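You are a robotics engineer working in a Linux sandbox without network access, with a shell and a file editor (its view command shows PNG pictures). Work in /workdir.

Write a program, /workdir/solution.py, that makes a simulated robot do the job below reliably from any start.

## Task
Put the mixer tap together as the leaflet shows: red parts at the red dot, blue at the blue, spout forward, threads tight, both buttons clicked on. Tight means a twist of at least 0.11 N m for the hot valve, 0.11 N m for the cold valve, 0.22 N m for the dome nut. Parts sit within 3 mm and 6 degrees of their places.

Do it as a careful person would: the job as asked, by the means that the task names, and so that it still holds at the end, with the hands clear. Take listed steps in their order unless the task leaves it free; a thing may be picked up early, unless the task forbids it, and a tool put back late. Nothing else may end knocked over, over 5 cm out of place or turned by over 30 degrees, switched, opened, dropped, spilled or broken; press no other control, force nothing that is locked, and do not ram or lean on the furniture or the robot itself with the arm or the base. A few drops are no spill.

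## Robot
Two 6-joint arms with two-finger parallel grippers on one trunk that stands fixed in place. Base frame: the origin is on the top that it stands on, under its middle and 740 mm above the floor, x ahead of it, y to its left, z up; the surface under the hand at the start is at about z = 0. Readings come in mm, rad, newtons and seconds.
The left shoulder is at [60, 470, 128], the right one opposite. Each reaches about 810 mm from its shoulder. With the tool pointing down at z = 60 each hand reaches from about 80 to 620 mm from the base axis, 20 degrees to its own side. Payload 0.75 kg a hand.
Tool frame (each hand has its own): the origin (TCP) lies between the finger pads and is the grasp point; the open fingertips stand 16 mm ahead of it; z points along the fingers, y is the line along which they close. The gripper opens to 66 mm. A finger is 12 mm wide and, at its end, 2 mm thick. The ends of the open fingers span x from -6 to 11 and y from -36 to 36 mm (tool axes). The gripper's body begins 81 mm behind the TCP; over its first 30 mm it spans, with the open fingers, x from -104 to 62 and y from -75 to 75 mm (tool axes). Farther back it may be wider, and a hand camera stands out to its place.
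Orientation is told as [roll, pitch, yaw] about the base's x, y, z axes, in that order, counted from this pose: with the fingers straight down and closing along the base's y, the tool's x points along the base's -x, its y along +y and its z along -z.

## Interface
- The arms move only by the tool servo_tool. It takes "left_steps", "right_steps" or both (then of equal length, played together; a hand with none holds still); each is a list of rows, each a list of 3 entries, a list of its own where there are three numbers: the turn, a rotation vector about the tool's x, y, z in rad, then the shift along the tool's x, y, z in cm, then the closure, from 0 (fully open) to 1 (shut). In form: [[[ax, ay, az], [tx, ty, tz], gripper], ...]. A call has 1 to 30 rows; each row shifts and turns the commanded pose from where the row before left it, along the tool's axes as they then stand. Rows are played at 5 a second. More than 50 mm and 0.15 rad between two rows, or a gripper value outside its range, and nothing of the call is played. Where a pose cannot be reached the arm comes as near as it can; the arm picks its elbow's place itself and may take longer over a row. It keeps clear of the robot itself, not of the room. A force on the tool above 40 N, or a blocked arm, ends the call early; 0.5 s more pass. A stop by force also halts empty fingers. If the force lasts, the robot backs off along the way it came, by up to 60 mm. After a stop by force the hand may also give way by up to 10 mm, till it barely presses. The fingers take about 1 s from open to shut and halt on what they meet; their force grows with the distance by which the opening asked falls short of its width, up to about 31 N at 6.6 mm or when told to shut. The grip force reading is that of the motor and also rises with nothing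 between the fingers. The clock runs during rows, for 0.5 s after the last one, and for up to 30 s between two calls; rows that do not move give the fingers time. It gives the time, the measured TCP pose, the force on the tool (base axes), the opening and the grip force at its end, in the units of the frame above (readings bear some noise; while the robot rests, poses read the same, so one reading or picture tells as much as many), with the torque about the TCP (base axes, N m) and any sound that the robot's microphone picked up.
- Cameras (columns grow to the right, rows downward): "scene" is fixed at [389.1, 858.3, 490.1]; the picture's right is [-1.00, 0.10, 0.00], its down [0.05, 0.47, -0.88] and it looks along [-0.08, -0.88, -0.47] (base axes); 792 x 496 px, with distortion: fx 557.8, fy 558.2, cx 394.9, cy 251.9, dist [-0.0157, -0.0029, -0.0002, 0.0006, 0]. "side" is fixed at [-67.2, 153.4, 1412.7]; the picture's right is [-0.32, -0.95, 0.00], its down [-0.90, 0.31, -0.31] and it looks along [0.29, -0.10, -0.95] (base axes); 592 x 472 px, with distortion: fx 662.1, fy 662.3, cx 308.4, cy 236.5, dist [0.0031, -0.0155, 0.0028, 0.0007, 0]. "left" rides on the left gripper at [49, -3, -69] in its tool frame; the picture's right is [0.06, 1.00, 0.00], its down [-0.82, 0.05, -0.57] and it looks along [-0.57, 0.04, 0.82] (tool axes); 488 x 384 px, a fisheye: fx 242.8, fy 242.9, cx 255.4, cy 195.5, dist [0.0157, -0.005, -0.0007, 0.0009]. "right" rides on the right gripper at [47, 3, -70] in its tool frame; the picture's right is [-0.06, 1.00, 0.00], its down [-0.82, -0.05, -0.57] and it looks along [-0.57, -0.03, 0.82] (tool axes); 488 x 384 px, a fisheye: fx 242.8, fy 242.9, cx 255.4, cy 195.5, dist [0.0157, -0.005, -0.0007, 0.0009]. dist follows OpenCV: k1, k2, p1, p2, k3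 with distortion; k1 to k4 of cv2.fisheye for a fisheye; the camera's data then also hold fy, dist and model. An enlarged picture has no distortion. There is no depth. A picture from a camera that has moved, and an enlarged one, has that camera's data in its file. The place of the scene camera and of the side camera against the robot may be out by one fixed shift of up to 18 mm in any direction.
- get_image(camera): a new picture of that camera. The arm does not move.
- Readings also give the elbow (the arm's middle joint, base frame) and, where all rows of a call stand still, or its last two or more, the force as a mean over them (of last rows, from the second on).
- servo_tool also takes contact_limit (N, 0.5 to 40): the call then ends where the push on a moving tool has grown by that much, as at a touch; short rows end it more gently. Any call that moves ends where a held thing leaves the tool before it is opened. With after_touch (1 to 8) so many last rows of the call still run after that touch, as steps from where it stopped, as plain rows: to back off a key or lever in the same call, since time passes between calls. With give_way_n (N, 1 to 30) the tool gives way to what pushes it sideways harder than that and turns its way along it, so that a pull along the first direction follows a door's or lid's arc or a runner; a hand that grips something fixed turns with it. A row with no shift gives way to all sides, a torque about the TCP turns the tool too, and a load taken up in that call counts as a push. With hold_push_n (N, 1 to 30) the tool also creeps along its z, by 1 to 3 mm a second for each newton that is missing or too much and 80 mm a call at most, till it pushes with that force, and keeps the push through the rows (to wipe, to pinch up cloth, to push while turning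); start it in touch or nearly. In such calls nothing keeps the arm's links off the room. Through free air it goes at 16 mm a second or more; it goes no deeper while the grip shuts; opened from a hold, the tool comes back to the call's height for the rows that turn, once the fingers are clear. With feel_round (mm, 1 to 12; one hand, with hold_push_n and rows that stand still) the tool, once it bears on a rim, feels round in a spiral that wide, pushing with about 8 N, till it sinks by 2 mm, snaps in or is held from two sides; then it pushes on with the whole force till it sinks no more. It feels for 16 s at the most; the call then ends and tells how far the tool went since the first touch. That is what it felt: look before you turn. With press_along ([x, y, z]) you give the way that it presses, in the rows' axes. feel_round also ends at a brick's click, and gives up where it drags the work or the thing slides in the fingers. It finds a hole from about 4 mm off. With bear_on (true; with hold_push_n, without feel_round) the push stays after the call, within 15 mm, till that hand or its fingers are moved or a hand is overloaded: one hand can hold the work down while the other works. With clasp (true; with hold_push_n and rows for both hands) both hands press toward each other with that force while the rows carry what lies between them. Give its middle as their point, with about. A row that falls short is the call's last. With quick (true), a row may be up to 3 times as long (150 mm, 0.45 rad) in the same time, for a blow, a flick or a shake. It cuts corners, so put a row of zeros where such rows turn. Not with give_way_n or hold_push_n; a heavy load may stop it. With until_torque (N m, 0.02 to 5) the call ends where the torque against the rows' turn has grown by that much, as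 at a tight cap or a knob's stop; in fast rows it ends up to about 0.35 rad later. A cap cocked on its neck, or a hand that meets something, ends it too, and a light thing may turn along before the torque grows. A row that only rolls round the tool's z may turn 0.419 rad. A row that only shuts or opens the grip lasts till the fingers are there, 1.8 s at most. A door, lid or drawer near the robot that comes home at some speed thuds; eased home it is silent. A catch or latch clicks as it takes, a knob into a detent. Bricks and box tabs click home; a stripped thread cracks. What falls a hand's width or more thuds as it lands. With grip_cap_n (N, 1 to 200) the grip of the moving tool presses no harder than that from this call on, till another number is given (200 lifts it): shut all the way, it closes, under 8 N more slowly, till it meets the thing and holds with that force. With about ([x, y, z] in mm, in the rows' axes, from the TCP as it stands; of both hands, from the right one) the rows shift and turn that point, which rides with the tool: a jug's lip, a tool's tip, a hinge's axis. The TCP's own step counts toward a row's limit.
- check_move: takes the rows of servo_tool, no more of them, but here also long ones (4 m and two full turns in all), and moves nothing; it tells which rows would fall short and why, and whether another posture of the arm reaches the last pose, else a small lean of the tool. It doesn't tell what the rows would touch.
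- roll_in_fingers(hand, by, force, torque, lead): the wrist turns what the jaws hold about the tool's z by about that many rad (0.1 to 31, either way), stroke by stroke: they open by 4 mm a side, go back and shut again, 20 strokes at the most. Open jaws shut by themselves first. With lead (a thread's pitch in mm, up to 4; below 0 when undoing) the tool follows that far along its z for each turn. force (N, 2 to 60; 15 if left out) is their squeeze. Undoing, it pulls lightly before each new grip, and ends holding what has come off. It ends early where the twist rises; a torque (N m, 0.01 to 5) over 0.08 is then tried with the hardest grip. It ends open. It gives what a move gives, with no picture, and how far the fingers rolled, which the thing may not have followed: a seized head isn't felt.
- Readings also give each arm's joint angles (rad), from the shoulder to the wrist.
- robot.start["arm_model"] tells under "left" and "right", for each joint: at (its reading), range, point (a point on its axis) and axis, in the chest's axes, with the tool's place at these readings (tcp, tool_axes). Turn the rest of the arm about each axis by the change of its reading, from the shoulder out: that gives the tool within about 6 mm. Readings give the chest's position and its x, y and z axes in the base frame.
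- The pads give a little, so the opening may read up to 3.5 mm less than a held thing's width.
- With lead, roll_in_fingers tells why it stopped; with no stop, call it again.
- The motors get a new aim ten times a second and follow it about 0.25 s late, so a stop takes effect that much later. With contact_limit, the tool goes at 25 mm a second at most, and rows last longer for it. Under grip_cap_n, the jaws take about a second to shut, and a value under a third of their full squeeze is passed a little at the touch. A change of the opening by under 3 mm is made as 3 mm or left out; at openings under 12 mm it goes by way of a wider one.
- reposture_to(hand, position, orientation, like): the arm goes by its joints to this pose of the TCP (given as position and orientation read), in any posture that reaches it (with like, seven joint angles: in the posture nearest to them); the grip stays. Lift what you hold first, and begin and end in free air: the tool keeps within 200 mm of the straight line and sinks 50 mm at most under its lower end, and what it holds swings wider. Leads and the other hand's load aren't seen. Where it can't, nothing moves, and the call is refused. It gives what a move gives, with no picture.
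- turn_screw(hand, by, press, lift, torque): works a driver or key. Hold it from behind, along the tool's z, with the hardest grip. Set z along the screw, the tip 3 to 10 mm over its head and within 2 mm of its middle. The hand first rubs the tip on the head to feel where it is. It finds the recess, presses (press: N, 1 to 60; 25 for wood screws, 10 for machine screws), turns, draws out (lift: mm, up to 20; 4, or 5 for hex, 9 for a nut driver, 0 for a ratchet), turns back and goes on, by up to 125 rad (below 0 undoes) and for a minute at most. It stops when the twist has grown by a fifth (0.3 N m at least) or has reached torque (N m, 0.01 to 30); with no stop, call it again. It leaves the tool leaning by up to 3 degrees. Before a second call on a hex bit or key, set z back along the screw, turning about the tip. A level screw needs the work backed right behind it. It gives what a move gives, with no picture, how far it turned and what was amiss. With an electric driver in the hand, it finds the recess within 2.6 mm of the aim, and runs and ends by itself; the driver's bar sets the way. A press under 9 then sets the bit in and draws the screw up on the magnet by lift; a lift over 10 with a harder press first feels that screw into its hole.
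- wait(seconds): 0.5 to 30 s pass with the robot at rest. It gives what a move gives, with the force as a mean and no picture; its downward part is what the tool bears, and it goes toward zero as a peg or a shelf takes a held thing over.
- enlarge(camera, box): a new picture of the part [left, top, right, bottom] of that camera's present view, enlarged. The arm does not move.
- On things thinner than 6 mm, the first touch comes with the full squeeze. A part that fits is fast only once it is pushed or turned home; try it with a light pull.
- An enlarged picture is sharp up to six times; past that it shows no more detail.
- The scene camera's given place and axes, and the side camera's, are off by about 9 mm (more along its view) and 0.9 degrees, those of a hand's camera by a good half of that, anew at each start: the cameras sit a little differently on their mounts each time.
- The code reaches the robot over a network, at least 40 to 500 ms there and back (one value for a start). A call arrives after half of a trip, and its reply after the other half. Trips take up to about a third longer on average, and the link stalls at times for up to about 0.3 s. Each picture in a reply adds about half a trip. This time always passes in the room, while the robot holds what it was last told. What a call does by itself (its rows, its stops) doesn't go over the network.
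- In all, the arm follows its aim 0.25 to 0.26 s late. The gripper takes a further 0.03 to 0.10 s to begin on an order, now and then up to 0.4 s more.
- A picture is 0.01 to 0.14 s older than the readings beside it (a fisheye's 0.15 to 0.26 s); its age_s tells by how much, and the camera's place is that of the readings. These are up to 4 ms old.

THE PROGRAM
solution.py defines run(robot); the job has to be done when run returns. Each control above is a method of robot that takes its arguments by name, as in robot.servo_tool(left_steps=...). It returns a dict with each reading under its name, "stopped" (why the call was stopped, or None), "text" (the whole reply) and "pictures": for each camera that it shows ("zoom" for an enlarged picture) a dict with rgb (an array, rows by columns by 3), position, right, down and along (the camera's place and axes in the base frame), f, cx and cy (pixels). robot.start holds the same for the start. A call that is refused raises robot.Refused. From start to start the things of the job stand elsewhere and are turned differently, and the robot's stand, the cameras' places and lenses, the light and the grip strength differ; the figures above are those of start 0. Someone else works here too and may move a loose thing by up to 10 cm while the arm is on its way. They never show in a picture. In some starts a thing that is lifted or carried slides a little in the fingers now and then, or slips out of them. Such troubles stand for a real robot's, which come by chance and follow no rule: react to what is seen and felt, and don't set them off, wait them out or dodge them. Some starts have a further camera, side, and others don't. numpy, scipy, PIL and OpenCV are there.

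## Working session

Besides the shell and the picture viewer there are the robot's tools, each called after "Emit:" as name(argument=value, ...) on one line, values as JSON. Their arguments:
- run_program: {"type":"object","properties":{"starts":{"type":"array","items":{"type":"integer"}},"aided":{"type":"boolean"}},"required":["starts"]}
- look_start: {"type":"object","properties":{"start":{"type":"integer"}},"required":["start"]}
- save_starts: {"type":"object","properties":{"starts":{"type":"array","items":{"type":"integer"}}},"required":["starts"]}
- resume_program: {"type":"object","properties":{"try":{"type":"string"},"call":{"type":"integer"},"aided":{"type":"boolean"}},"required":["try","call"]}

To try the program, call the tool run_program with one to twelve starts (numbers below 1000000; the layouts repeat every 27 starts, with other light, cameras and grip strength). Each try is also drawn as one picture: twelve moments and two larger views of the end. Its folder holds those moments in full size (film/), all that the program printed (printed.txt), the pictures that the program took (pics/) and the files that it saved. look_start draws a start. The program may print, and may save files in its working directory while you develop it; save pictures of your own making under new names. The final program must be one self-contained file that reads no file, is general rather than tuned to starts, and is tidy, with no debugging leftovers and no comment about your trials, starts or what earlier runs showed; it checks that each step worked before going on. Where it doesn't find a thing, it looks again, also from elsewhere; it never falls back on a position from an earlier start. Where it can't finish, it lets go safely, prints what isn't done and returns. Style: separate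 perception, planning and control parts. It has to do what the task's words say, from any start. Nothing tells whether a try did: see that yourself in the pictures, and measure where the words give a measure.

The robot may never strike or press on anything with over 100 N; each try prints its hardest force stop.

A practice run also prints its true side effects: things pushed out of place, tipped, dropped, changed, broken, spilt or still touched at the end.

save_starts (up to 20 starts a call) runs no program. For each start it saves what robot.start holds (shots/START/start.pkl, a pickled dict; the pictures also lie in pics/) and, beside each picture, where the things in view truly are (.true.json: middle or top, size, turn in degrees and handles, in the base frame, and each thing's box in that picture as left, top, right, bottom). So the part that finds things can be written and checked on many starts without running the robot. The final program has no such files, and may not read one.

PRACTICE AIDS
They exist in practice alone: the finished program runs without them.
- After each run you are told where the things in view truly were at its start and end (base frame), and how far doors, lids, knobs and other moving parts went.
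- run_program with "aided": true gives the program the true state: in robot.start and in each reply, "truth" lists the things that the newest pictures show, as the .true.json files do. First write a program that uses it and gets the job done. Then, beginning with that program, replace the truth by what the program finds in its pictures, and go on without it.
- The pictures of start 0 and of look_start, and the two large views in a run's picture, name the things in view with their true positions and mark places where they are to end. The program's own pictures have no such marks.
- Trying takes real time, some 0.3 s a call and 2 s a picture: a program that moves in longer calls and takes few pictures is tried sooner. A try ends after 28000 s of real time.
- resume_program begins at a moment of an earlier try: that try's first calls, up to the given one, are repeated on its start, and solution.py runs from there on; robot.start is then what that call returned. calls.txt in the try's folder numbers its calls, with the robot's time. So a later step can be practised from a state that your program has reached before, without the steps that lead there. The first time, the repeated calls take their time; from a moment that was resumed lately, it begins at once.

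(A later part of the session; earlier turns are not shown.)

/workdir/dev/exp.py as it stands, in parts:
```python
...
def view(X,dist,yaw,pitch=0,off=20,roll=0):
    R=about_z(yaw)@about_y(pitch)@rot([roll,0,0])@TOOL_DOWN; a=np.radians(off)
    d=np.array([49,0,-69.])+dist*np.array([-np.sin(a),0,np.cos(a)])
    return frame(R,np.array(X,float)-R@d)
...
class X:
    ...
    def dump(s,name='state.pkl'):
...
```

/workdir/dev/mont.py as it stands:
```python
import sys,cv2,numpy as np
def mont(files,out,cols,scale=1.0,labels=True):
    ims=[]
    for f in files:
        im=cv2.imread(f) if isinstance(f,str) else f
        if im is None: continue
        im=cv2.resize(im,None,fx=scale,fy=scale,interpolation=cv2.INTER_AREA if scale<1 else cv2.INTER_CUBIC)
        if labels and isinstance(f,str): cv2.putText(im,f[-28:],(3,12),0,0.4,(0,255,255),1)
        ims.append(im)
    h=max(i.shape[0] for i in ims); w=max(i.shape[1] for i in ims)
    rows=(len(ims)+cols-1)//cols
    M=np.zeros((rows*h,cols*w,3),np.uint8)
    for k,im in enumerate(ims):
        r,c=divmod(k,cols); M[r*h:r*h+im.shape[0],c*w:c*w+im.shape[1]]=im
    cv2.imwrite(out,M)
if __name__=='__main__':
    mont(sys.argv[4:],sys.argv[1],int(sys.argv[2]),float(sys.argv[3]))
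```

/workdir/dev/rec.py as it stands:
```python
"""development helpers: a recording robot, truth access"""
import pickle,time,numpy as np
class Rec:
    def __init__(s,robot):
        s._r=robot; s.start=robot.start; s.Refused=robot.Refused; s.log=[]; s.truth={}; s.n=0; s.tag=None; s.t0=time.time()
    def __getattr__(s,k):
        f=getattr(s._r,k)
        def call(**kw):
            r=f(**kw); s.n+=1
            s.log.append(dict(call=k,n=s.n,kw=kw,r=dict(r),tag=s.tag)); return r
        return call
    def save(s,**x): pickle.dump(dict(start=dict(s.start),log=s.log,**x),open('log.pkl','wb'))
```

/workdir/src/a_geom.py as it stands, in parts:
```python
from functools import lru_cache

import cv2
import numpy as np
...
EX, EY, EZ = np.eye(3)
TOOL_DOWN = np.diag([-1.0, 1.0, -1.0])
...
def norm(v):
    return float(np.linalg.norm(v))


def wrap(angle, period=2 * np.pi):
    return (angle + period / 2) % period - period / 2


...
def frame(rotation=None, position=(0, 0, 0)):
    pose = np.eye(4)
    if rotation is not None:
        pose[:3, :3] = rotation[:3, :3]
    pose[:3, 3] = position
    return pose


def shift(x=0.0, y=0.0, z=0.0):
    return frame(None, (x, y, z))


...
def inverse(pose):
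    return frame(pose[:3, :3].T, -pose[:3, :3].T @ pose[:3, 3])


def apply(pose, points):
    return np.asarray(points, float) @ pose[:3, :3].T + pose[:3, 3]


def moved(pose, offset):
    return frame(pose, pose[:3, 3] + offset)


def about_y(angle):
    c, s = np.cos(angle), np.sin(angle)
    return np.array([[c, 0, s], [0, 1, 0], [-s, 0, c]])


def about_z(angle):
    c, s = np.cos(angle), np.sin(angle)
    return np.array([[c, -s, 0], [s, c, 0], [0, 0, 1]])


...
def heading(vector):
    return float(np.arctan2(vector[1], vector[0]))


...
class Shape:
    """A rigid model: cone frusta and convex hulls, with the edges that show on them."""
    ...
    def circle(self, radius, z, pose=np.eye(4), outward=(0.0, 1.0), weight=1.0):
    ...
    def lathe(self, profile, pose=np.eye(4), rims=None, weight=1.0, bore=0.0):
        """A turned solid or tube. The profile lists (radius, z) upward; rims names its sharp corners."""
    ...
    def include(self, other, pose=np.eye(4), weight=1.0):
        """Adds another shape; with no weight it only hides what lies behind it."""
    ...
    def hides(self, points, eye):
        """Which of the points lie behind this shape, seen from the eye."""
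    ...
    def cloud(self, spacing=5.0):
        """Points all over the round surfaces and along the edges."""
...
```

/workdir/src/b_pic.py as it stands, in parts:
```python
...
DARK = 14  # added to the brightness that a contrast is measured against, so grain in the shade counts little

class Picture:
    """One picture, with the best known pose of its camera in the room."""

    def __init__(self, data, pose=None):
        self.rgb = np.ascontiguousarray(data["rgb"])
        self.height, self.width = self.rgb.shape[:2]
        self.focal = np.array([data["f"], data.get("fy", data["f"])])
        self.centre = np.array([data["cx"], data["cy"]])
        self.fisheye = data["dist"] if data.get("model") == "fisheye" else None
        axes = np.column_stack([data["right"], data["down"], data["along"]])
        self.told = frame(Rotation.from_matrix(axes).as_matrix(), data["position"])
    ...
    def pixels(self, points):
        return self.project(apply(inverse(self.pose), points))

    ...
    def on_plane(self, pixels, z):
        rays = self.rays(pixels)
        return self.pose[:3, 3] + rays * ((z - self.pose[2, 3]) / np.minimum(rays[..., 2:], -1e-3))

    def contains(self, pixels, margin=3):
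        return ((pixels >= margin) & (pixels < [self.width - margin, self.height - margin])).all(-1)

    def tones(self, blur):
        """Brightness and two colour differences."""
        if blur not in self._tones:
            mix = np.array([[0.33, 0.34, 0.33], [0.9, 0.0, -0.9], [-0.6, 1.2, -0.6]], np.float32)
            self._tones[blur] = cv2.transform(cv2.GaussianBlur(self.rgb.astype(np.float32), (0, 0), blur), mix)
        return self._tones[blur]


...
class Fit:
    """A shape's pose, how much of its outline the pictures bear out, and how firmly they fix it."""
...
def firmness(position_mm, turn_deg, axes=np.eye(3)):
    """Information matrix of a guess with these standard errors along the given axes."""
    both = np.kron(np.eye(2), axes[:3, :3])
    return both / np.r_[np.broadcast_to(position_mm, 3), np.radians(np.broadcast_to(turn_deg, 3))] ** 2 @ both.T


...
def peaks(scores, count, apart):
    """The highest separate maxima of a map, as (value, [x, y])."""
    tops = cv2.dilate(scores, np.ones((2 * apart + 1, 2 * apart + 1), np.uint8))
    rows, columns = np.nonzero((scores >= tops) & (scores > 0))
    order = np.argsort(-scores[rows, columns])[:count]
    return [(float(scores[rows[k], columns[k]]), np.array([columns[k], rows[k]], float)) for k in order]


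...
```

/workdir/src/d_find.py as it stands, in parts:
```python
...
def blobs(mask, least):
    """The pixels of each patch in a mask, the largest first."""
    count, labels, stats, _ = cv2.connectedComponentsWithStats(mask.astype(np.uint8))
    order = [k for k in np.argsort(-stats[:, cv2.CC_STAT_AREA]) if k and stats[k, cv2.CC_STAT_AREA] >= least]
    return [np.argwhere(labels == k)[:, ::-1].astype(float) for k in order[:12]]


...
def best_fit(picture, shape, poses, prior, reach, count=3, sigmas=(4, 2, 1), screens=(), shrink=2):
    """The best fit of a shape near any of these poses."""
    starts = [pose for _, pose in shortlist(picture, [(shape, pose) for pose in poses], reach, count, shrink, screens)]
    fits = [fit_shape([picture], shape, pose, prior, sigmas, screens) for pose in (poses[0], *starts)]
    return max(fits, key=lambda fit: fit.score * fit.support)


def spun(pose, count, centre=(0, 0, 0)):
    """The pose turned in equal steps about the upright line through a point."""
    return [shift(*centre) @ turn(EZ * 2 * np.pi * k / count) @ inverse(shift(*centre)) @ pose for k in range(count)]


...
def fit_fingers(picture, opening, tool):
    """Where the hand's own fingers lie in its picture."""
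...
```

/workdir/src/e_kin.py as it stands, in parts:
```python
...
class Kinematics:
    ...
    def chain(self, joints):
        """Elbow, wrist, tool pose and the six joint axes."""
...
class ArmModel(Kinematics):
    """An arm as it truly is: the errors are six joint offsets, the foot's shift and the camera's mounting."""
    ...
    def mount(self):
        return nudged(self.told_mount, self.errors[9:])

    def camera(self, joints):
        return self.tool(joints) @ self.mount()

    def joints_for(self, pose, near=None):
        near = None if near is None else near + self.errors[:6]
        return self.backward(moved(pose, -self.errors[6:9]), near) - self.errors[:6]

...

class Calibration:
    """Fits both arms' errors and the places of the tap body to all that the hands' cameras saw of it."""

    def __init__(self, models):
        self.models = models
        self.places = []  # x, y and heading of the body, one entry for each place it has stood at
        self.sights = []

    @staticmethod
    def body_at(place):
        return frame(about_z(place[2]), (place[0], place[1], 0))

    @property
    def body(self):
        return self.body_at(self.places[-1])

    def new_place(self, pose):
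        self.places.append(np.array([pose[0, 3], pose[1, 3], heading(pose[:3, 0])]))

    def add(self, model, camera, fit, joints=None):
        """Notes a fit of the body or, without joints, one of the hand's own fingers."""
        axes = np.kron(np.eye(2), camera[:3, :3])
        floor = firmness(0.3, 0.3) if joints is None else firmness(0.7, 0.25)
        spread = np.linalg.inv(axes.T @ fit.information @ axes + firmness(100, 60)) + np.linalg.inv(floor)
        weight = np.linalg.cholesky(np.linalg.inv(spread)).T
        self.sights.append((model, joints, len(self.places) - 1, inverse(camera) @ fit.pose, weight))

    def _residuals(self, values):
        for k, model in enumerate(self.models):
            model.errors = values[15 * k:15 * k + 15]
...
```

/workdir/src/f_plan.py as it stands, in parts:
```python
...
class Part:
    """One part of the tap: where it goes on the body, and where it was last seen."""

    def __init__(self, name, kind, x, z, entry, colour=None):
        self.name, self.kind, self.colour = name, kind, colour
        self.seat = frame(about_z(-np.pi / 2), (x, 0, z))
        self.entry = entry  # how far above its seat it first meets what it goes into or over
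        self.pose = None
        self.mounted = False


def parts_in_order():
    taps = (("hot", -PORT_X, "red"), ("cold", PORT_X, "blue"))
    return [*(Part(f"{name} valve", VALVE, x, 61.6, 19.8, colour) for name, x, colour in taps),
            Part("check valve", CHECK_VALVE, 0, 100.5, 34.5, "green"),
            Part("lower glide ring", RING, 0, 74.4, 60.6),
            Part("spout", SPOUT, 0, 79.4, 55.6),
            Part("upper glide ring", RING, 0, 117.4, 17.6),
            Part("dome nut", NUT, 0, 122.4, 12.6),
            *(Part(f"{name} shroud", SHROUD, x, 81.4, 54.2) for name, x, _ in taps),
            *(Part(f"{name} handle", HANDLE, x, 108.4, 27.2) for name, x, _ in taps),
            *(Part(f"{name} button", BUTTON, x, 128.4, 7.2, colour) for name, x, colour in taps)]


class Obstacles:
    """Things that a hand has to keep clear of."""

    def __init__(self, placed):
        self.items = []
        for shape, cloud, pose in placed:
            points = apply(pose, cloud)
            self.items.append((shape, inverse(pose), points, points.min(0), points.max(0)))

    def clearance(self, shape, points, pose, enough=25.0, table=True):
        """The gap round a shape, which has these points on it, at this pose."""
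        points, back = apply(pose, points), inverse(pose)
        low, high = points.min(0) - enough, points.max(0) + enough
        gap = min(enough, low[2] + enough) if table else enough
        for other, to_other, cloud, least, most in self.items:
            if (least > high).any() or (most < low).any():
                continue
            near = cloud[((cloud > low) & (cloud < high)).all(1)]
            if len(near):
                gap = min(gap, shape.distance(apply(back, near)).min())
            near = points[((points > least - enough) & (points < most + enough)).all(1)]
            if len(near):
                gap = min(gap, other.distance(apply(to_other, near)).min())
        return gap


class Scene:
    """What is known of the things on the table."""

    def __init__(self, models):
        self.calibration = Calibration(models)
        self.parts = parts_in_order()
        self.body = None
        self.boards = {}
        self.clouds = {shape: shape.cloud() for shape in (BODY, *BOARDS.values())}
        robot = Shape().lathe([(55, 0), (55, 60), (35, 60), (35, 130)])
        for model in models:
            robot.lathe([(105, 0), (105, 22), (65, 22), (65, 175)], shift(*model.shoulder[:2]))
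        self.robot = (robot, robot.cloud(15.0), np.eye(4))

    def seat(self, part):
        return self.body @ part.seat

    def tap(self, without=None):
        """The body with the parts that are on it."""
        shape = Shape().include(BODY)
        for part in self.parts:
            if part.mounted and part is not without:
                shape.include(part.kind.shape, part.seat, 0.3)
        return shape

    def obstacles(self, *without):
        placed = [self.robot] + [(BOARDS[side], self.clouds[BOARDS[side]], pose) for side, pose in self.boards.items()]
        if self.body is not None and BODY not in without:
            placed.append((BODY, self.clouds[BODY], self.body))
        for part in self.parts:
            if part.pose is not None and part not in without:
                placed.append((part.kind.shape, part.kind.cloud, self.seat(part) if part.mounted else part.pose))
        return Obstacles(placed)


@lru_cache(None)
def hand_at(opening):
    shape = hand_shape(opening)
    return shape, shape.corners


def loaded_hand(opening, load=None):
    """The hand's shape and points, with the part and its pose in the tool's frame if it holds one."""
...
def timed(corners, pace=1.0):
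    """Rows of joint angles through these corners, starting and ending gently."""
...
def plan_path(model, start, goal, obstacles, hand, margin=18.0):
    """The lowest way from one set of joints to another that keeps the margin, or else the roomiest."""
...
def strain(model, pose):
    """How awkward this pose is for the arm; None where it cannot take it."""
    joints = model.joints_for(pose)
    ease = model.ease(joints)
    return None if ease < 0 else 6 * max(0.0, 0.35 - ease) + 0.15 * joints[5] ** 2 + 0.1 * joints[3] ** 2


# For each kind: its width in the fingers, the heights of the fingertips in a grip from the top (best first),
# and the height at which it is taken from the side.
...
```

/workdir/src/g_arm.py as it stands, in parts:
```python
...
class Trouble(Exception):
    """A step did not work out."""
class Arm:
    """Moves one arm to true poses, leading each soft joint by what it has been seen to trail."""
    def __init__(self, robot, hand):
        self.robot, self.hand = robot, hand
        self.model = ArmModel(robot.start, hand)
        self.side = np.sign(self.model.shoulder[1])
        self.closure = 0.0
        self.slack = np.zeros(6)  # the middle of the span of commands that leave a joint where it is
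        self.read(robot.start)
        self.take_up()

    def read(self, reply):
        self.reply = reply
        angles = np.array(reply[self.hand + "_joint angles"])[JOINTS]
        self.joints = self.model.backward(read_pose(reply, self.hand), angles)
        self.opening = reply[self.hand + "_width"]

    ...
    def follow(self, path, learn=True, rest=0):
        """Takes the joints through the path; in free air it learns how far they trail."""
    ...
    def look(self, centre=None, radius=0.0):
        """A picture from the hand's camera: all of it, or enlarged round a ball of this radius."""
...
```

```bash
cd /workdir; python - <<'E'
s=open('src/f_plan.py').read()
head=s[:s.index("# For each kind: its width in the fingers")]
head=head.replace('''    def __init__(self, name, kind, x, z, entry, colour=None):
        self.name, self.kind, self.colour = name, kind, colour
        self.seat = frame(about_z(-np.pi / 2), (x, 0, z))
        self.entry = entry  # how far above its seat it first meets what it goes into or over
''','''    def __init__(self, name, kind, x, z, entry, clear=None, colour=None):
        self.name, self.kind, self.colour = name, kind, colour
        self.seat = frame(about_z(-np.pi / 2), (x, 0, z))
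        self.entry = entry - z  # how far above its seat it meets the close fit that it goes into or over
        self.clear = (clear or entry) - z  # how far above its seat it is free of everything
''')
old=head[head.index("def parts_in_order"):head.index("class Obstacles")]
head=head.replace(old,'''def parts_in_order():
    taps = (("hot", -PORT_X, "red"), ("cold", PORT_X, "blue"))
    stem, cartridge = 135.3, 147.0
    return [*(Part(f"{name} valve", VALVE, x, 61.3, PORT_Z, colour=colour) for name, x, colour in taps),
            Part("check valve", CHECK_VALVE, 0, 99.7, POST_Z, colour="green"),
            Part("lower glide ring", RING, 0, COLLAR_Z, POST_Z, cartridge),
            Part("spout", SPOUT, 0, 78.9, POST_Z, cartridge),
            Part("upper glide ring", RING, 0, 116.9, POST_Z, cartridge),
            Part("dome nut", NUT, 0, 121.4, POST_Z, cartridge),
            *(Part(f"{name} shroud", SHROUD, x, PORT_Z, stem - 24, stem) for name, x, _ in taps),
            *(Part(f"{name} handle", HANDLE, x, 108.4, stem) for name, x, _ in taps),
            *(Part(f"{name} button", BUTTON, x, 128.4, stem, colour=colour) for name, x, colour in taps)]


''')
old=head[head.index("class Scene"):head.index("@lru_cache(None)\ndef hand_at")]
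head=head.replace(old,'''class Scene:
    """What is known of the things on the table."""

    def __init__(self, models):
        self.parts = parts_in_order()
        self.body = None
        robot = Shape().lathe([(55, 0), (55, 60), (35, 60), (35, 130)])
        for model in models:
            robot.lathe([(105, 0), (105, 22), (65, 22), (65, 175)], shift(*model.shoulder[:2]))
        self.robot = robot
        self.furniture = {robot: np.eye(4)}  # the poses of the shapes that stay where they are

    def seat(self, part):
        return self.body @ part.seat

    def tap(self, without=None):
        """The body with the parts that are on it."""
        shape = Shape().include(BODY)
        for part in self.parts:
            if part.mounted and part is not without:
                shape.include(part.kind.shape, part.seat, 0.05 if part.kind.folds else 0.3)
        return shape

    def placed(self, *without):
        """Each known thing as (shape, pose)."""
        things = list(self.furniture.items()) + [(BODY, self.body)]
        things += [(part.kind.shape, self.seat(part) if part.mounted else part.pose)
                   for part in self.parts if part not in without]
        return [(shape, pose) for shape, pose in things if pose is not None and shape not in without]

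    def obstacles(self, *without):
        return Obstacles(self.placed(*without))

    def ground(self, points, inset=0.0):
        """The height of the table, a board or the tap's base under each point."""
        slabs = [(self.furniture.get(board), 160, 120, BOARD_Z) for board in BOARDS.values()]
        heights = np.zeros(len(points))
        for pose, length, width, top in slabs + [(self.body, 140, 60, DOT_Z), (self.body, 116, 26, 61)]:
            if pose is not None:
                heights[(np.abs(apply(inverse(pose), points)[:, :2]) < np.array([length, width]) - inset).all(1)] = top
        return heights

    def settled(self, kind, pose):
        """The pose with the small error in its height taken out, so that the part rests on the ground."""
        points = apply(pose, kind.cloud)
        gap = (points[:, 2] - self.ground(points, 2.0)).min()
        return moved(pose, -gap * EZ) if gap < 5 else pose


@lru_cache(None)
def cloud_of(shape):
    return shape.cloud(4.0 if shape.spacing < 2 else 8.0)


''')
head=head.replace('''        for shape, cloud, pose in placed:
            points = apply(pose, cloud)''','''        for shape, pose in placed:
            points = apply(pose, cloud_of(shape))''')
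head=head.replace("robot = Shape().lathe([(55, 0)","robot = Shape(6.0).lathe([(55, 0)")
head+='''def view(model, point, distance, tilt, spin, off=0.2):
    """The tool's pose for a look at a point, along a line that leans outward by tilt and passes the fingers by off."""
    sight = about_z(heading(point - model.shoulder)) @ about_y(-tilt) @ about_z(spin) @ TOOL_DOWN
    rotation = sight @ about_y(off)
    return frame(rotation, point - distance * sight[:, 2] - rotation @ model.mount()[:3, 3])


def plan_view(model, obstacles, point, distance, tilt=0.0, spin=0.0, off=0.2):
    """The view nearest to the wanted one that the arm can take, with its cost."""
    options = []
    for lean in np.arange(-0.45, 1.1, 0.15):
        for twist in (0, -0.8, 0.8, -1.6, 1.6):
            pose = view(model, point, distance, tilt + lean, spin + twist, off)
            cost = strain(model, pose)
            if cost is not None:
                options.append((0.3 * cost + 4 * abs(lean) + abs(twist), pose))
    options.sort(key=lambda option: option[0])
    hand = loaded_hand(FULL_OPENING)
    return next((option for option in options if obstacles.clearance(*hand, option[1]) > 15), (np.inf, None))


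'''
open('src/f_plan.py','w').write(head)
open('tmp/old_plan_tail.py','w').write(s[s.index("# For each kind: its width in the fingers"):])
s=open('src/e_kin.py').read()
open('src/e_kin.py','w').write(s)
E
cat > src/h_look.py <<'E'
# ======================================================================================
# Control: taking the hands where they have to go, and their cameras where they have to look
# ======================================================================================


class Crew:
    """The two arms in the scene; one works while the other waits aside."""

    def __init__(self, robot):
        self.arms = [Arm(robot, hand) for hand in ("left", "right")]
        self.scene = Scene([arm.model for arm in self.arms])
        self.parked = set()

    def travel(self, arm, goal):
        for other in self.arms:
            if other is not arm:
                self.park(other)
        self.parked.discard(arm)
        self._go(arm, goal)

    def park(self, arm):
        if arm not in self.parked:
            self._go(arm, frame(TOOL_DOWN, (260, arm.side * 430, 280)))
            self.parked.add(arm)

    def _go(self, arm, goal):
        load = (arm.part, arm.held) if arm.part else None
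        hand = loaded_hand(max(arm.opening, FULL_OPENING * (1 - arm.closure)), load)
        path = plan_path(arm.model, arm.joints, arm.model.joints_for(goal), self.scene.obstacles(arm.part), hand)
        stopped = arm.follow(timed(path, 0.8 if load else 1.0))
        if stopped:
            raise Trouble(stopped)

    def face(self, arms, point, distance, tilt=0.0, spin=0.0, off=0.2):
        """Turns the camera of whichever of these arms does it best on a point; gives that arm."""
        obstacles = self.scene.obstacles()
        options = [(*plan_view(arm.model, obstacles, np.array(point, float), distance, tilt, spin, off), arm)
                   for arm in arms]
        _, pose, arm = min(options, key=lambda option: option[0] + 0.7 * (option[2] in self.parked))
        if pose is None:
            return None
        self.travel(arm, pose)
        return arm


class Lookout:
    """Keeps the scene up to date with what the hands' cameras show."""

    CALIBRATION_VIEWS = [(330, 0.6, 0.0, 0.35), (270, 0.3, 1.2, 0.5), (250, 0.0, 2.4, 0.35), (260, 0.55, 0.0, 0.7),
                         (250, 0.0, -2.4, 0.35)]

    def __init__(self, crew):
        self.crew, self.scene = crew, crew.scene

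    def overviews(self, arm, crosswise=False):
        """Pictures from above that cover this arm's half of the table."""
        places = ((300, 150), (300, 330), (330, 480), (480, 60)) if crosswise else ((150, 280), (330, 320), (490, 300))
        for x, y in places:
            point = np.array([x, y * arm.side, 0.0])
            spin = wrap(crosswise * np.pi / 2 - heading(point - arm.model.shoulder), np.pi)
            if self.crew.face([arm], point, 360, 0.0, spin):
                yield arm.look()

    def find_body(self, pictures):
        for picture in pictures:
            fit = find_body(picture, self.scene.tap())
            if fit.score > 0.5 and fit.support > 130:
                self.scene.body = frame(about_z(heading(fit.pose[:3, 0])), fit.pose[:3, 3] * [1, 1, 0])
                return
        raise Trouble("the tap body is not to be seen")

    def body_views(self):
        for spin in (0.0, 1.5):
            for arm in self.crew.arms:
                for x in (330, 200, 460):
                    if self.crew.face([arm], (x, 0, 0), 400, 0.3, spin):
                        yield arm.look()

    def calibrate(self):
        """Finds the body, and from several views of it learns where each hand and its camera truly are."""
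        self.find_body(chain((arm.look() for arm in self.crew.arms), self.body_views()))
        calibration = Calibration([arm.model for arm in self.crew.arms], self.scene.body)
        for arm in self.crew.arms:
            seen = 0
            for count, (distance, tilt, spin, off) in enumerate(self.CALIBRATION_VIEWS * 2):
                if seen == len(self.CALIBRATION_VIEWS):
                    break
                if not self.crew.face([arm], self.scene.body[:3, 3] + 60 * EZ, distance + 8 * count, tilt, spin, off):
                    continue
                picture = arm.look()
                fit = best_fit(picture, BODY, [self.scene.body], firmness(30, 10), 40)
                fit = fit if fit.score > 0.55 else max(fit, find_body(picture), key=lambda f: f.score * f.support)
                if fit.score > 0.45 and fit.support > 100:
                    calibration.add(arm.model, picture.pose, fit, arm.joints)
                    seen += 1
                fingers = fit_fingers(picture, arm.opening, arm.pose)
                if fingers.score > 0.75:
                    calibration.add(arm.model, picture.pose, fingers)
                calibration.solve()
                self.scene.body = calibration.body
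            if seen < 3:
                raise Trouble(f"the {arm.hand} camera does not see the tap body")
E
python - <<'E'
s=open('/workdir/src/e_kin.py').read()
old=s[s.index("class Calibration"):]
new='''class Calibration:
    """Fits both arms' errors and the place of the tap body to all that the hands' cameras saw of it."""

    def __init__(self, models, body):
        self.models = models
        self.places = [np.array([body[0, 3], body[1, 3], heading(body[:3, 0])])]  # more, if it is moved meanwhile
        self.sights = []

    @staticmethod
    def body_at(place):
        return frame(about_z(place[2]), (place[0], place[1], 0))

    @property
    def body(self):
        return self.body_at(self.places[-1])

    def add(self, model, camera, fit, joints=None):
        """Notes a fit of the body or, without joints, one of the hand's own fingers."""
        known = sum(sight[0] is model and sight[1] is not None for sight in self.sights)
        if joints is not None and norm((fit.pose - self.body)[:2, 3]) > (60, 30, 18)[min(known, 2)]:
            self.places.append(np.array([fit.pose[0, 3], fit.pose[1, 3], heading(fit.pose[:3, 0])]))
'''+old[old.index("        axes = np.kron(np.eye(2), camera[:3, :3])"):]
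open('/workdir/src/e_kin.py','w').write(s.replace(old,new))
s=open('/workdir/src/a_geom.py').read()
open('/workdir/src/a_geom.py','w').write(s.replace("from functools import lru_cache\n","from functools import lru_cache\nfrom itertools import chain\n"))
s=open('/workdir/src/g_arm.py').read()
s=s.replace("        self.closure = 0.0\n","        self.closure = 0.0\n        self.part, self.held = None, None  # what the fingers hold, and its pose in the tool's frame\n")
open('/workdir/src/g_arm.py','w').write(s)
E
cat > solution.py <<'E'
import sys; sys.path.insert(0,'/workdir/dev')
from core import *
from rec import Rec
import time
def run(robot):
    robot=Rec(robot); crew=Crew(robot); eyes=Lookout(crew); data=[]
    solve=Calibration.solve
    def loud(c):
        r=solve(c); c.last=r; eyes.cal=c; return r
    Calibration.solve=loud
    eyes.calibrate(); print(eyes.cal.last,len(eyes.cal.places),time.time()-robot.t0)
    T={(t['name'],tuple(t['centre'])):t for t in robot.start['truth']}
    B=[t for t in T.values() if t['name']=='tap body'][0]; off=crew.scene.body[:3,3]-[*B['centre'][:2],0]; rng=np.random.default_rng(0); done=set()
    for arm in crew.arms:
        for p in eyes.overviews(arm):
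            for t in robot.log[-1]['r']['truth']: T[(t['name'],tuple(t['centre']))]=t
            zs=[]
            for key,t in T.items():
                if t['name'] in('tap body','drying board','leaflet') or key in done: continue
                c=np.array(t['centre'])+off
                if t['name']=='swivel spout': continue
                u=p.pixels(c)
                if p.contains(u,25) and abs(u[0]-250)<130 and u[1]<185:
                    done.add(key); zs.append((t,arm.look(c+rng.normal(0,5,3)*[1,1,0],60)))
            data.append((arm.hand,p,zs))
    pickle.dump(dict(data=data,truth=list(T.values()),off=off,body=crew.scene.body,errors=[a.model.errors for a in crew.arms],start=dict(robot.start)),open('over.pkl','wb'))
    print(off,len(done),time.time()-robot.t0)
E
```

```text
(no output)
```

Emit:
run_program(starts=[0,5,15], aided=true)

```text
start 0: the program ran to its end; ended at 91 s after 50 calls; force stops 0; side effects: none; picture: runs/024_start0/film.png
truly, at the start (base frame, mm): tap body middle [351.0, -45.0, 68.0], turned 176.0 degrees; valve shroud middle [483.0, 418.0, 22.0], turned 69.0 degrees; cross handle middle [109.0, 223.0, 10.0], turned 141.0 degrees; glide ring middle [471.0, 351.0, 19.0], turned -81.0 degrees; valve shroud middle [534.0, -214.0, 18.0], turned 171.0 degrees; cross handle middle [129.0, -228.0, 10.0], turned 26.0 degrees; glide ring middle [480.0, -381.0, 19.0], turned -90.0 degrees; check valve middle [382.0, 186.0, 32.0], turned -9.0 degrees; swivel spout middle [359.0, -405.0, 22.0], turned -41.0 degrees; hot valve middle [533.0, 334.0, 19.0], turned -159.0 degrees; hot button middle [281.0, 399.0, 15.0], turned 45.0 degrees; cold valve middle [331.0, -369.0, 19.0], turned -36.0 degrees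; cold button middle [216.0, -388.0, 15.0], turned 83.0 degrees; dome nut middle [382.0, 370.0, 25.0], turned 47.0 degrees; drying board middle [375.0, -345.0, 21.0], turned -90.0 degrees; drying board middle [374.0, 298.0, 10.0], turned -81.0 degrees
truly, at the end (base frame, mm): tap body middle [351.0, -45.0, 68.0], turned 176.0 degrees; valve shroud middle [483.0, 418.0, 22.0], turned 69.0 degrees; cross handle middle [109.0, 223.0, 10.0], turned 141.0 degrees; glide ring middle [471.0, 351.0, 19.0], turned -81.0 degrees; valve shroud middle [534.0, -214.0, 18.0], turned 171.0 degrees; cross handle middle [129.0, -228.0, 10.0], turned 26.0 degrees; glide ring middle [480.0, -381.0, 19.0], turned -90.0 degrees; check valve middle [382.0, 186.0, 32.0], turned -9.0 degrees; swivel spout middle [359.0, -405.0, 22.0], turned -41.0 degrees; hot valve middle [533.0, 334.0, 19.0], turned -159.0 degrees; hot button middle [281.0, 399.0, 15.0], turned 45.0 degrees; cold valve middle [331.0, -369.0, 19.0], turned -36.0 degrees; cold button middle [216.0, -388.0, 15.0], turned 83.0 degrees; dome nut middle [382.0, 370.0, 25.0], turned 47.0 degrees; drying board middle [375.0, -345.0, 21.0], turned -90.0 degrees; drying board middle [374.0, 298.0, 10.0], turned -81.0 degrees
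[0.46 0.2  0.45 0.18 0.52 0.15 0.44 0.14 0.48 0.12 0.56 0.19 0.24 0.17 0.53 0.2  0.36 0.22 0.52 0.19] 1 58.26075100898743
[-0.03 -1.45  0.  ] 12 97.71519684791565

start 5: the program ran to its end; ended at 92 s after 50 calls; force stops 0; side effects: none; picture: runs/024_start5/film.png
truly, at the start (base frame, mm): tap body middle [316.0, -67.0, 68.0], turned 0.0 degrees; valve shroud middle [524.0, 256.0, 22.0], turned -90.0 degrees; cross handle middle [252.0, 213.0, 18.0], turned -131.0 degrees; glide ring middle [480.0, 314.0, 19.0], turned -89.0 degrees; valve shroud middle [481.0, -338.0, 22.0], turned 20.0 degrees; cross handle middle [140.0, -237.0, 10.0], turned 51.0 degrees; glide ring middle [492.0, -396.0, 19.0], turned -90.0 degrees; check valve middle [319.0, 196.0, 32.0], turned -29.0 degrees; swivel spout middle [368.0, -471.0, 36.0], turned 58.0 degrees; hot valve middle [408.0, 340.0, 19.0], turned 115.0 degrees; hot button middle [220.0, 342.0, 15.0], turned -17.0 degrees; cold valve middle [532.0, -337.0, 19.0], turned -23.0 degrees; cold button middle [217.0, -356.0, 9.0], turned -95.0 degrees; dome nut middle [397.0, 404.0, 23.0], turned 65.0 degrees; drying board middle [376.0, 277.0, 10.0], turned -89.0 degrees; drying board middle [386.0, -361.0, 21.0], turned -90.0 degrees
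truly, at the end (base frame, mm): tap body middle [316.0, -67.0, 68.0], turned 0.0 degrees; valve shroud middle [524.0, 256.0, 22.0], turned -90.0 degrees; cross handle middle [252.0, 213.0, 18.0], turned -131.0 degrees; glide ring middle [480.0, 314.0, 19.0], turned -89.0 degrees; valve shroud middle [481.0, -338.0, 22.0], turned 20.0 degrees; cross handle middle [140.0, -237.0, 10.0], turned 51.0 degrees; glide ring middle [492.0, -396.0, 19.0], turned -90.0 degrees; check valve middle [319.0, 196.0, 32.0], turned -29.0 degrees; swivel spout middle [368.0, -471.0, 36.0], turned 58.0 degrees; hot valve middle [408.0, 340.0, 19.0], turned 115.0 degrees; hot button middle [220.0, 342.0, 15.0], turned -17.0 degrees; cold valve middle [532.0, -337.0, 19.0], turned -23.0 degrees; cold button middle [217.0, -356.0, 9.0], turned -95.0 degrees; dome nut middle [397.0, 404.0, 23.0], turned 65.0 degrees; drying board middle [386.0, -361.0, 21.0], turned -90.0 degrees; drying board middle [376.0, 277.0, 10.0], turned -89.0 degrees
[0.48 0.17 0.32 0.21 0.41 0.14 0.34 0.2  0.32 0.15 0.34 0.21 0.53 0.21 0.56 0.24 0.65 0.21 0.59 0.18] 1 57.65117597579956
[-3.07  0.3   0.  ] 12 97.68543124198914

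start 15: the program ran to its end; ended at 102 s after 51 calls; force stops 0; side effects: none; picture: runs/024_start15/film.png
truly, at the start (base frame, mm): tap body middle [299.0, -29.0, 68.0], turned 35.0 degrees; valve shroud middle [375.0, 271.0, 22.0], turned -170.0 degrees; cross handle middle [156.0, 181.0, 10.0], turned 163.0 degrees; glide ring middle [480.0, 321.0, 19.0], turned -90.0 degrees; valve shroud middle [432.0, -419.0, 22.0], turned 116.0 degrees; cross handle middle [299.0, -260.0, 18.0], turned -84.0 degrees; glide ring middle [487.0, -338.0, 19.0], turned -84.0 degrees; check valve middle [448.0, 151.0, 24.0], turned -157.0 degrees; swivel spout middle [327.0, -459.0, 33.0], turned 144.0 degrees; hot valve middle [395.0, 384.0, 19.0], turned 38.0 degrees; hot button middle [206.0, 341.0, 10.0], turned -166.0 degrees; cold valve middle [515.0, -469.0, 11.0], turned -10.0 degrees; cold button middle [158.0, -233.0, 7.0], turned 56.0 degrees; dome nut middle [401.0, 177.0, 25.0], turned -88.0 degrees; drying board middle [375.0, 285.0, 10.0], turned -90.0 degrees; drying board middle [379.0, -312.0, 21.0], turned -84.0 degrees
truly, at the end (base frame, mm): tap body middle [299.0, -29.0, 68.0], turned 35.0 degrees; valve shroud middle [375.0, 271.0, 22.0], turned -170.0 degrees; cross handle middle [156.0, 181.0, 10.0], turned 163.0 degrees; glide ring middle [480.0, 321.0, 19.0], turned -90.0 degrees; valve shroud middle [432.0, -419.0, 22.0], turned 116.0 degrees; cross handle middle [299.0, -260.0, 18.0], turned -84.0 degrees; glide ring middle [487.0, -338.0, 19.0], turned -84.0 degrees; check valve middle [448.0, 151.0, 24.0], turned -157.0 degrees; swivel spout middle [327.0, -459.0, 33.0], turned 144.0 degrees; hot valve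 middle [395.0, 384.0, 19.0], turned 38.0 degrees; hot button middle [206.0, 341.0, 10.0], turned -166.0 degrees; cold valve middle [515.0, -469.0, 11.0], turned -10.0 degrees; cold button middle [158.0, -233.0, 7.0], turned 56.0 degrees; dome nut middle [401.0, 177.0, 25.0], turned -88.0 degrees; drying board middle [379.0, -312.0, 21.0], turned -84.0 degrees; drying board middle [375.0, 285.0, 10.0], turned -90.0 degrees
[0.52 0.26 0.35 0.27 0.52 0.18 0.31 0.31 0.42 0.27 0.76 0.19 0.51 0.3  0.39 0.18 0.6  0.22 0.62 0.2 ] 1 64.32978916168213
[ 1.59 -3.34  0.  ] 12 107.7622172832489
```

```bash
cd /workdir; cat > tmp/v1.py <<'E'
import sys; sys.path.insert(0,'/workdir/dev')
from core import *
import core
class U(pickle.Unpickler):
    def find_class(s,m,n): return getattr(core,n) if m in('core','__main__','solution') else super().find_class(m,n)
def over(run): return U(open(f'/workdir/runs/{run}/over.pkl','rb')).load()
if __name__=='__main__':
    ims=[p.rgb[:,:,::-1] for r in sys.argv[1:] for h,p,z in over(r)['data']]
    mont(ims,'/workdir/tmp/a.png',3,1.2)
E
python tmp/v1.py 024_start0 024_start15
```

```text
(no output)
```

View /workdir/tmp/a.png

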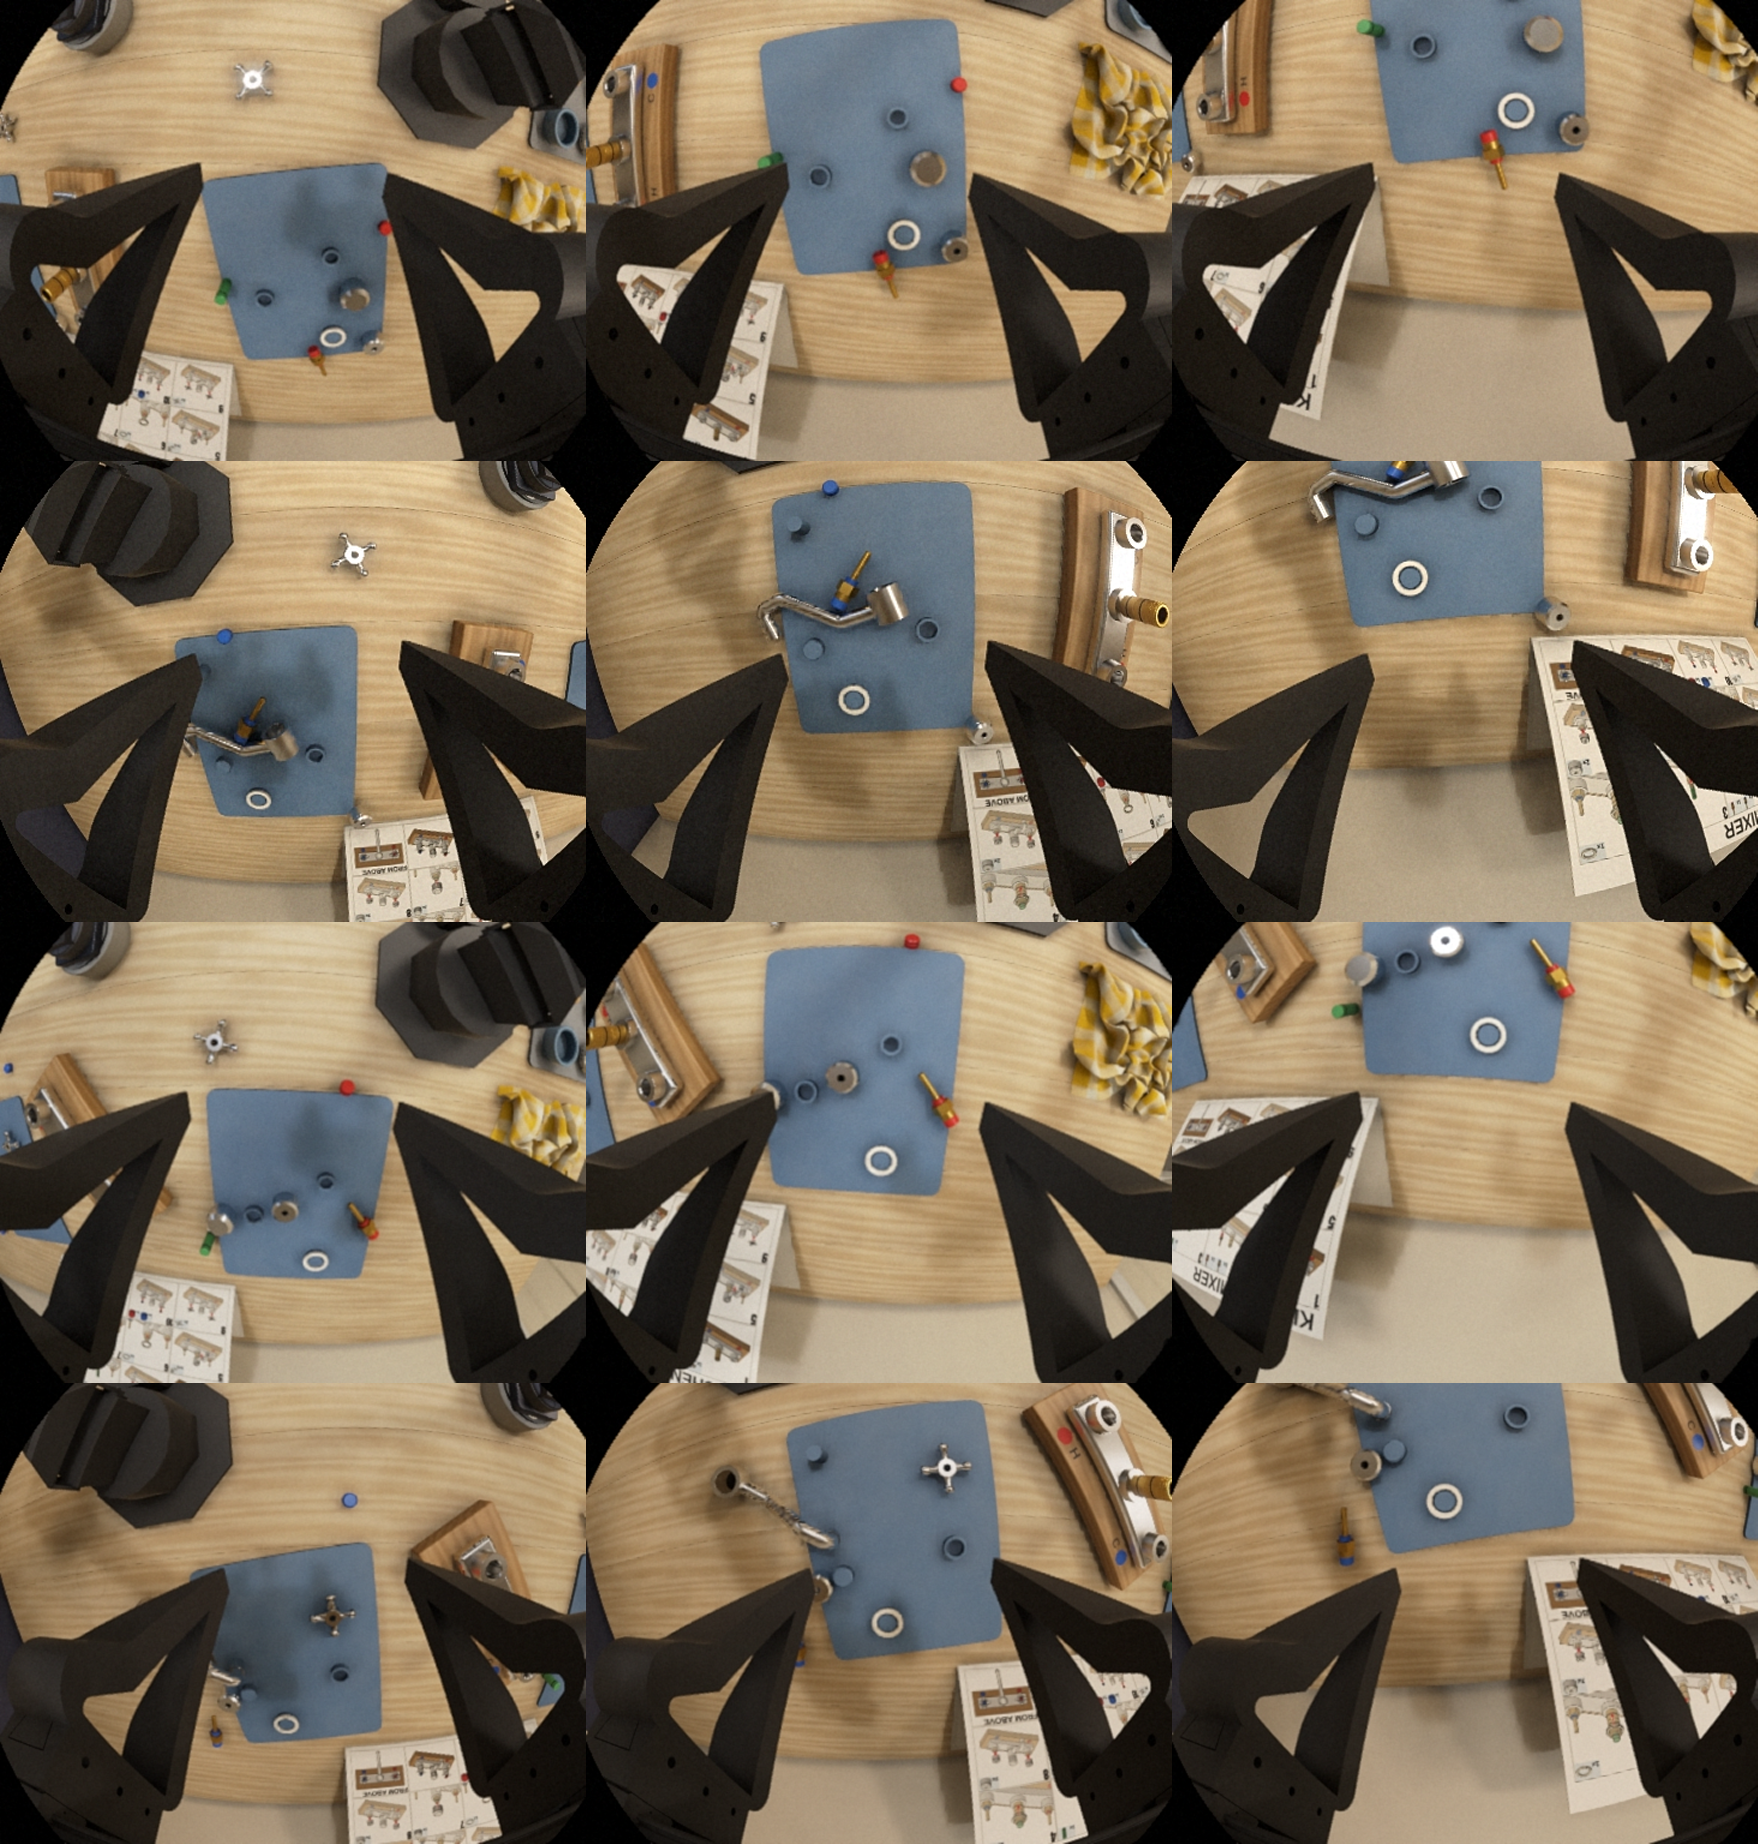

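```bash
cd /workdir; cat >> src/d_find.py <<'E'


def find_board(pictures, side):
    """Looks for this side's mat round the middle of the largest blue-grey patch."""
    patches = []
    for picture in pictures:
        red, green, blue = cv2.split(cv2.GaussianBlur(picture.rgb.astype(np.float32), (0, 0), 1.5))
        mask = (blue - red > 0.03 * (red + green + blue)) & (green > red) & (green > 0.2 * np.median(green))
        for pixels in blobs(mask, 2000):
            points = picture.on_plane(pixels[::7], BOARD_Z)
            if norm(points.mean(0)) < 700 and points[:, 1].mean() * side > 0:
                patches.append((len(pixels), picture, points))
    if not patches:
        return Fit(np.eye(4))
    _, picture, points = max(patches, key=lambda patch: patch[0])
    (x, y), _, angle = cv2.minAreaRect(points[:, :2].astype(np.float32))
    poses = spun(frame(about_z(np.radians(angle)), (x, y, 0)), 4, (x, y, 0))
    prior = firmness((20, 20, 4), (0.7, 0.7, 10))
    fits = [best_fit(picture, BOARDS[side], [pose], prior, 20, 2, (6, 3, 1.5, 1)) for pose in poses]
    return max(fits, key=lambda fit: fit.score * fit.support)


def find_leaflet(pictures):
    """The leaflet leans back from its lower edge, which is the near side of the white patch across the table."""
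    feet = []
    for picture in pictures:
        rgb = cv2.GaussianBlur(picture.rgb.astype(np.float32), (0, 0), 1.0)
        bright = rgb.min(2) > 0.75 * np.percentile(rgb.min(2), 90)
        pale = np.abs(rgb[..., 0] - rgb[..., 2]) < 0.075 * rgb.sum(2)
        mask = cv2.morphologyEx((bright & pale).astype(np.uint8), cv2.MORPH_CLOSE, np.ones((3, 3), np.uint8))
        for pixels in blobs(mask, 600):
            points = picture.on_plane(pixels, 0.0)
            points = points[(points[:, 0] > 400) & (np.abs(points[:, 1]) < 350)]
            if len(points) > 400:
                near = points[points[:, 0] < np.percentile(points[:, 0], 2) + 12]
                feet.append((picture, np.percentile(near[:, 0], 30), np.percentile(near[:, 1], [2, 98])))
    return feet


def spots(picture, known):
    """Places on the table that stand out from their surroundings and are not known things, the plainest first."""
    tones = picture.tones(0.7)
    plain = cv2.transform(cv2.medianBlur(picture.rgb, 45).astype(np.float32), TONES)
    contrast = np.linalg.norm(tones - plain, axis=2) / (plain[..., 0] + DARK)
    rows, columns = np.mgrid[1:picture.height:3, 1:picture.width:3]
    pixels = np.column_stack([columns.ravel(), rows.ravel()])
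    points = picture.on_plane(pixels, BOARD_Z + 1)
    covered = (np.linalg.norm((pixels - picture.centre) / picture.focal, axis=1) > 1.0) | ~on_table(points)
    for shape, pose in [(picture.screen, np.eye(4)), *known]:
        back = inverse(pose)
        covered[~covered] = shape.hides(apply(back, points[~covered]), apply(back, picture.pose[:3, 3]))
    covered = cv2.resize(covered.reshape(rows.shape).astype(np.uint8), None, fx=3, fy=3, interpolation=cv2.INTER_NEAREST)
    covered = cv2.dilate(covered, np.ones((7, 7), np.uint8))[:picture.height, :picture.width]
    salience = cv2.GaussianBlur((contrast.clip(0.15, 0.45) - 0.15) / 0.3 * (1 - covered), (0, 0), 4.0)
    return [(value, picture.on_plane(pixel, 20.0)) for value, pixel in peaks(salience, 20, 9) if value > 0.12]


def on_table(points):
    return (points[:, 0] > -20) & (points[:, 0] < 680) & (np.abs(points[:, 1]) < 640)
E
python - <<'E'
s=open('/workdir/src/b_pic.py').read()
s=s.replace('''            mix = np.array([[0.33, 0.34, 0.33], [0.9, 0.0, -0.9], [-0.6, 1.2, -0.6]], np.float32)
''','').replace("(0, 0), blur), mix)","(0, 0), blur), TONES)")
s=s.replace("\n\nclass Picture:","TONES = np.array([[0.33, 0.34, 0.33], [0.9, 0.0, -0.9], [-0.6, 1.2, -0.6]], np.float32)\n\n\nclass Picture:",1)
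open('/workdir/src/b_pic.py','w').write(s)
E
cat > tmp/v2.py <<'E'
from v1 import *
import time
ims=[]
for r in sys.argv[1:]:
    d=over(r); sc=Scene([ArmModel(d['start'],h) for h in('left','right')]); sc.body=d['body']
    for side,h in((1,'left'),(-1,'right')):
        pics=[p for hh,p,z in d['data'] if hh==h]; t0=time.time()
        f=find_board(pics,side); T=[t for t in d['truth'] if t['name']=='drying board' and t['centre'][1]*side>0][0]
        print(r,h,round(f.score,2),round(f.support),f.pose[:3,3]-d['off']-[*T['centre'][:2],0],round(heading(f.pose[:3,0])*57.3-T['yaw']-90,1),round(time.time()-t0,1),[(round(x),y.round()) for p,x,y in find_leaflet(pics)],[t['centre'] for t in d['truth'] if t['name']=='leaflet'][:1])
        sc.furniture[BOARDS[side]]=frame(about_z(heading(f.pose[:3,0])),f.pose[:3,3]*[1,1,0])
    for h,p,z in d['data']:
        im=p.rgb[:,:,::-1].copy(); t0=time.time()
        for v,x in spots(p,sc.placed()[:-13]if 0 else sc.placed()):
            u=p.pixels(x).astype(int); cv2.circle(im,tuple(u),14,(0,255,0),1); cv2.putText(im,f'{v:.2f}',tuple(u+[12,-8]),0,0.4,(0,0,255),1)
        ims.append(im)
mont(ims,'/workdir/tmp/a.png',3,1.2)
E
cd tmp; python v2.py 024_start0 024_start5
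```

```text
024_start0 left 0.71 173 [-0.06  1.65 -2.65] -0.2 0.2 [(580, array([ -7., 170.])), (579, array([117., 170.])), (574, array([-187.,   -2.])), (718, array([-60.,   9.])), (652, array([124., 143.])), (575, array([-245.,   54.]))] []
024_start0 right 0.76 215 [-2.32 -0.42 -0.98] -0.3 0.2 [(583, array([-235.,  -37.])), (580, array([-237., -153.])), (716, array([ 78., 139.])), (577, array([-234.,   89.])), (821, array([40., 67.])), (404, array([-24.,  31.])), (403, array([-270., -224.]))] []
024_start5 left 0.71 167 [ 1.82 -1.27 -1.07] -0.2 0.1 [(576, array([ 40., 145.])), (598, array([ 2., 55.])), (843, array([27., 47.])), (573, array([-265.,  138.])), (1417, array([-190.,  -52.])), (934, array([-291., -197.]))] []
024_start5 right 0.77 201 [ 1.74  1.55 -0.84] 0.1 0.2 [(574, array([-265.,  -52.])), (804, array([-348., -309.])), (577, array([-265., -159.])), (584, array([-64., -29.])), (573, array([-260.,  163.])), (403, array([-39.,  46.])), (784, array([-13.,  29.]))] []
```

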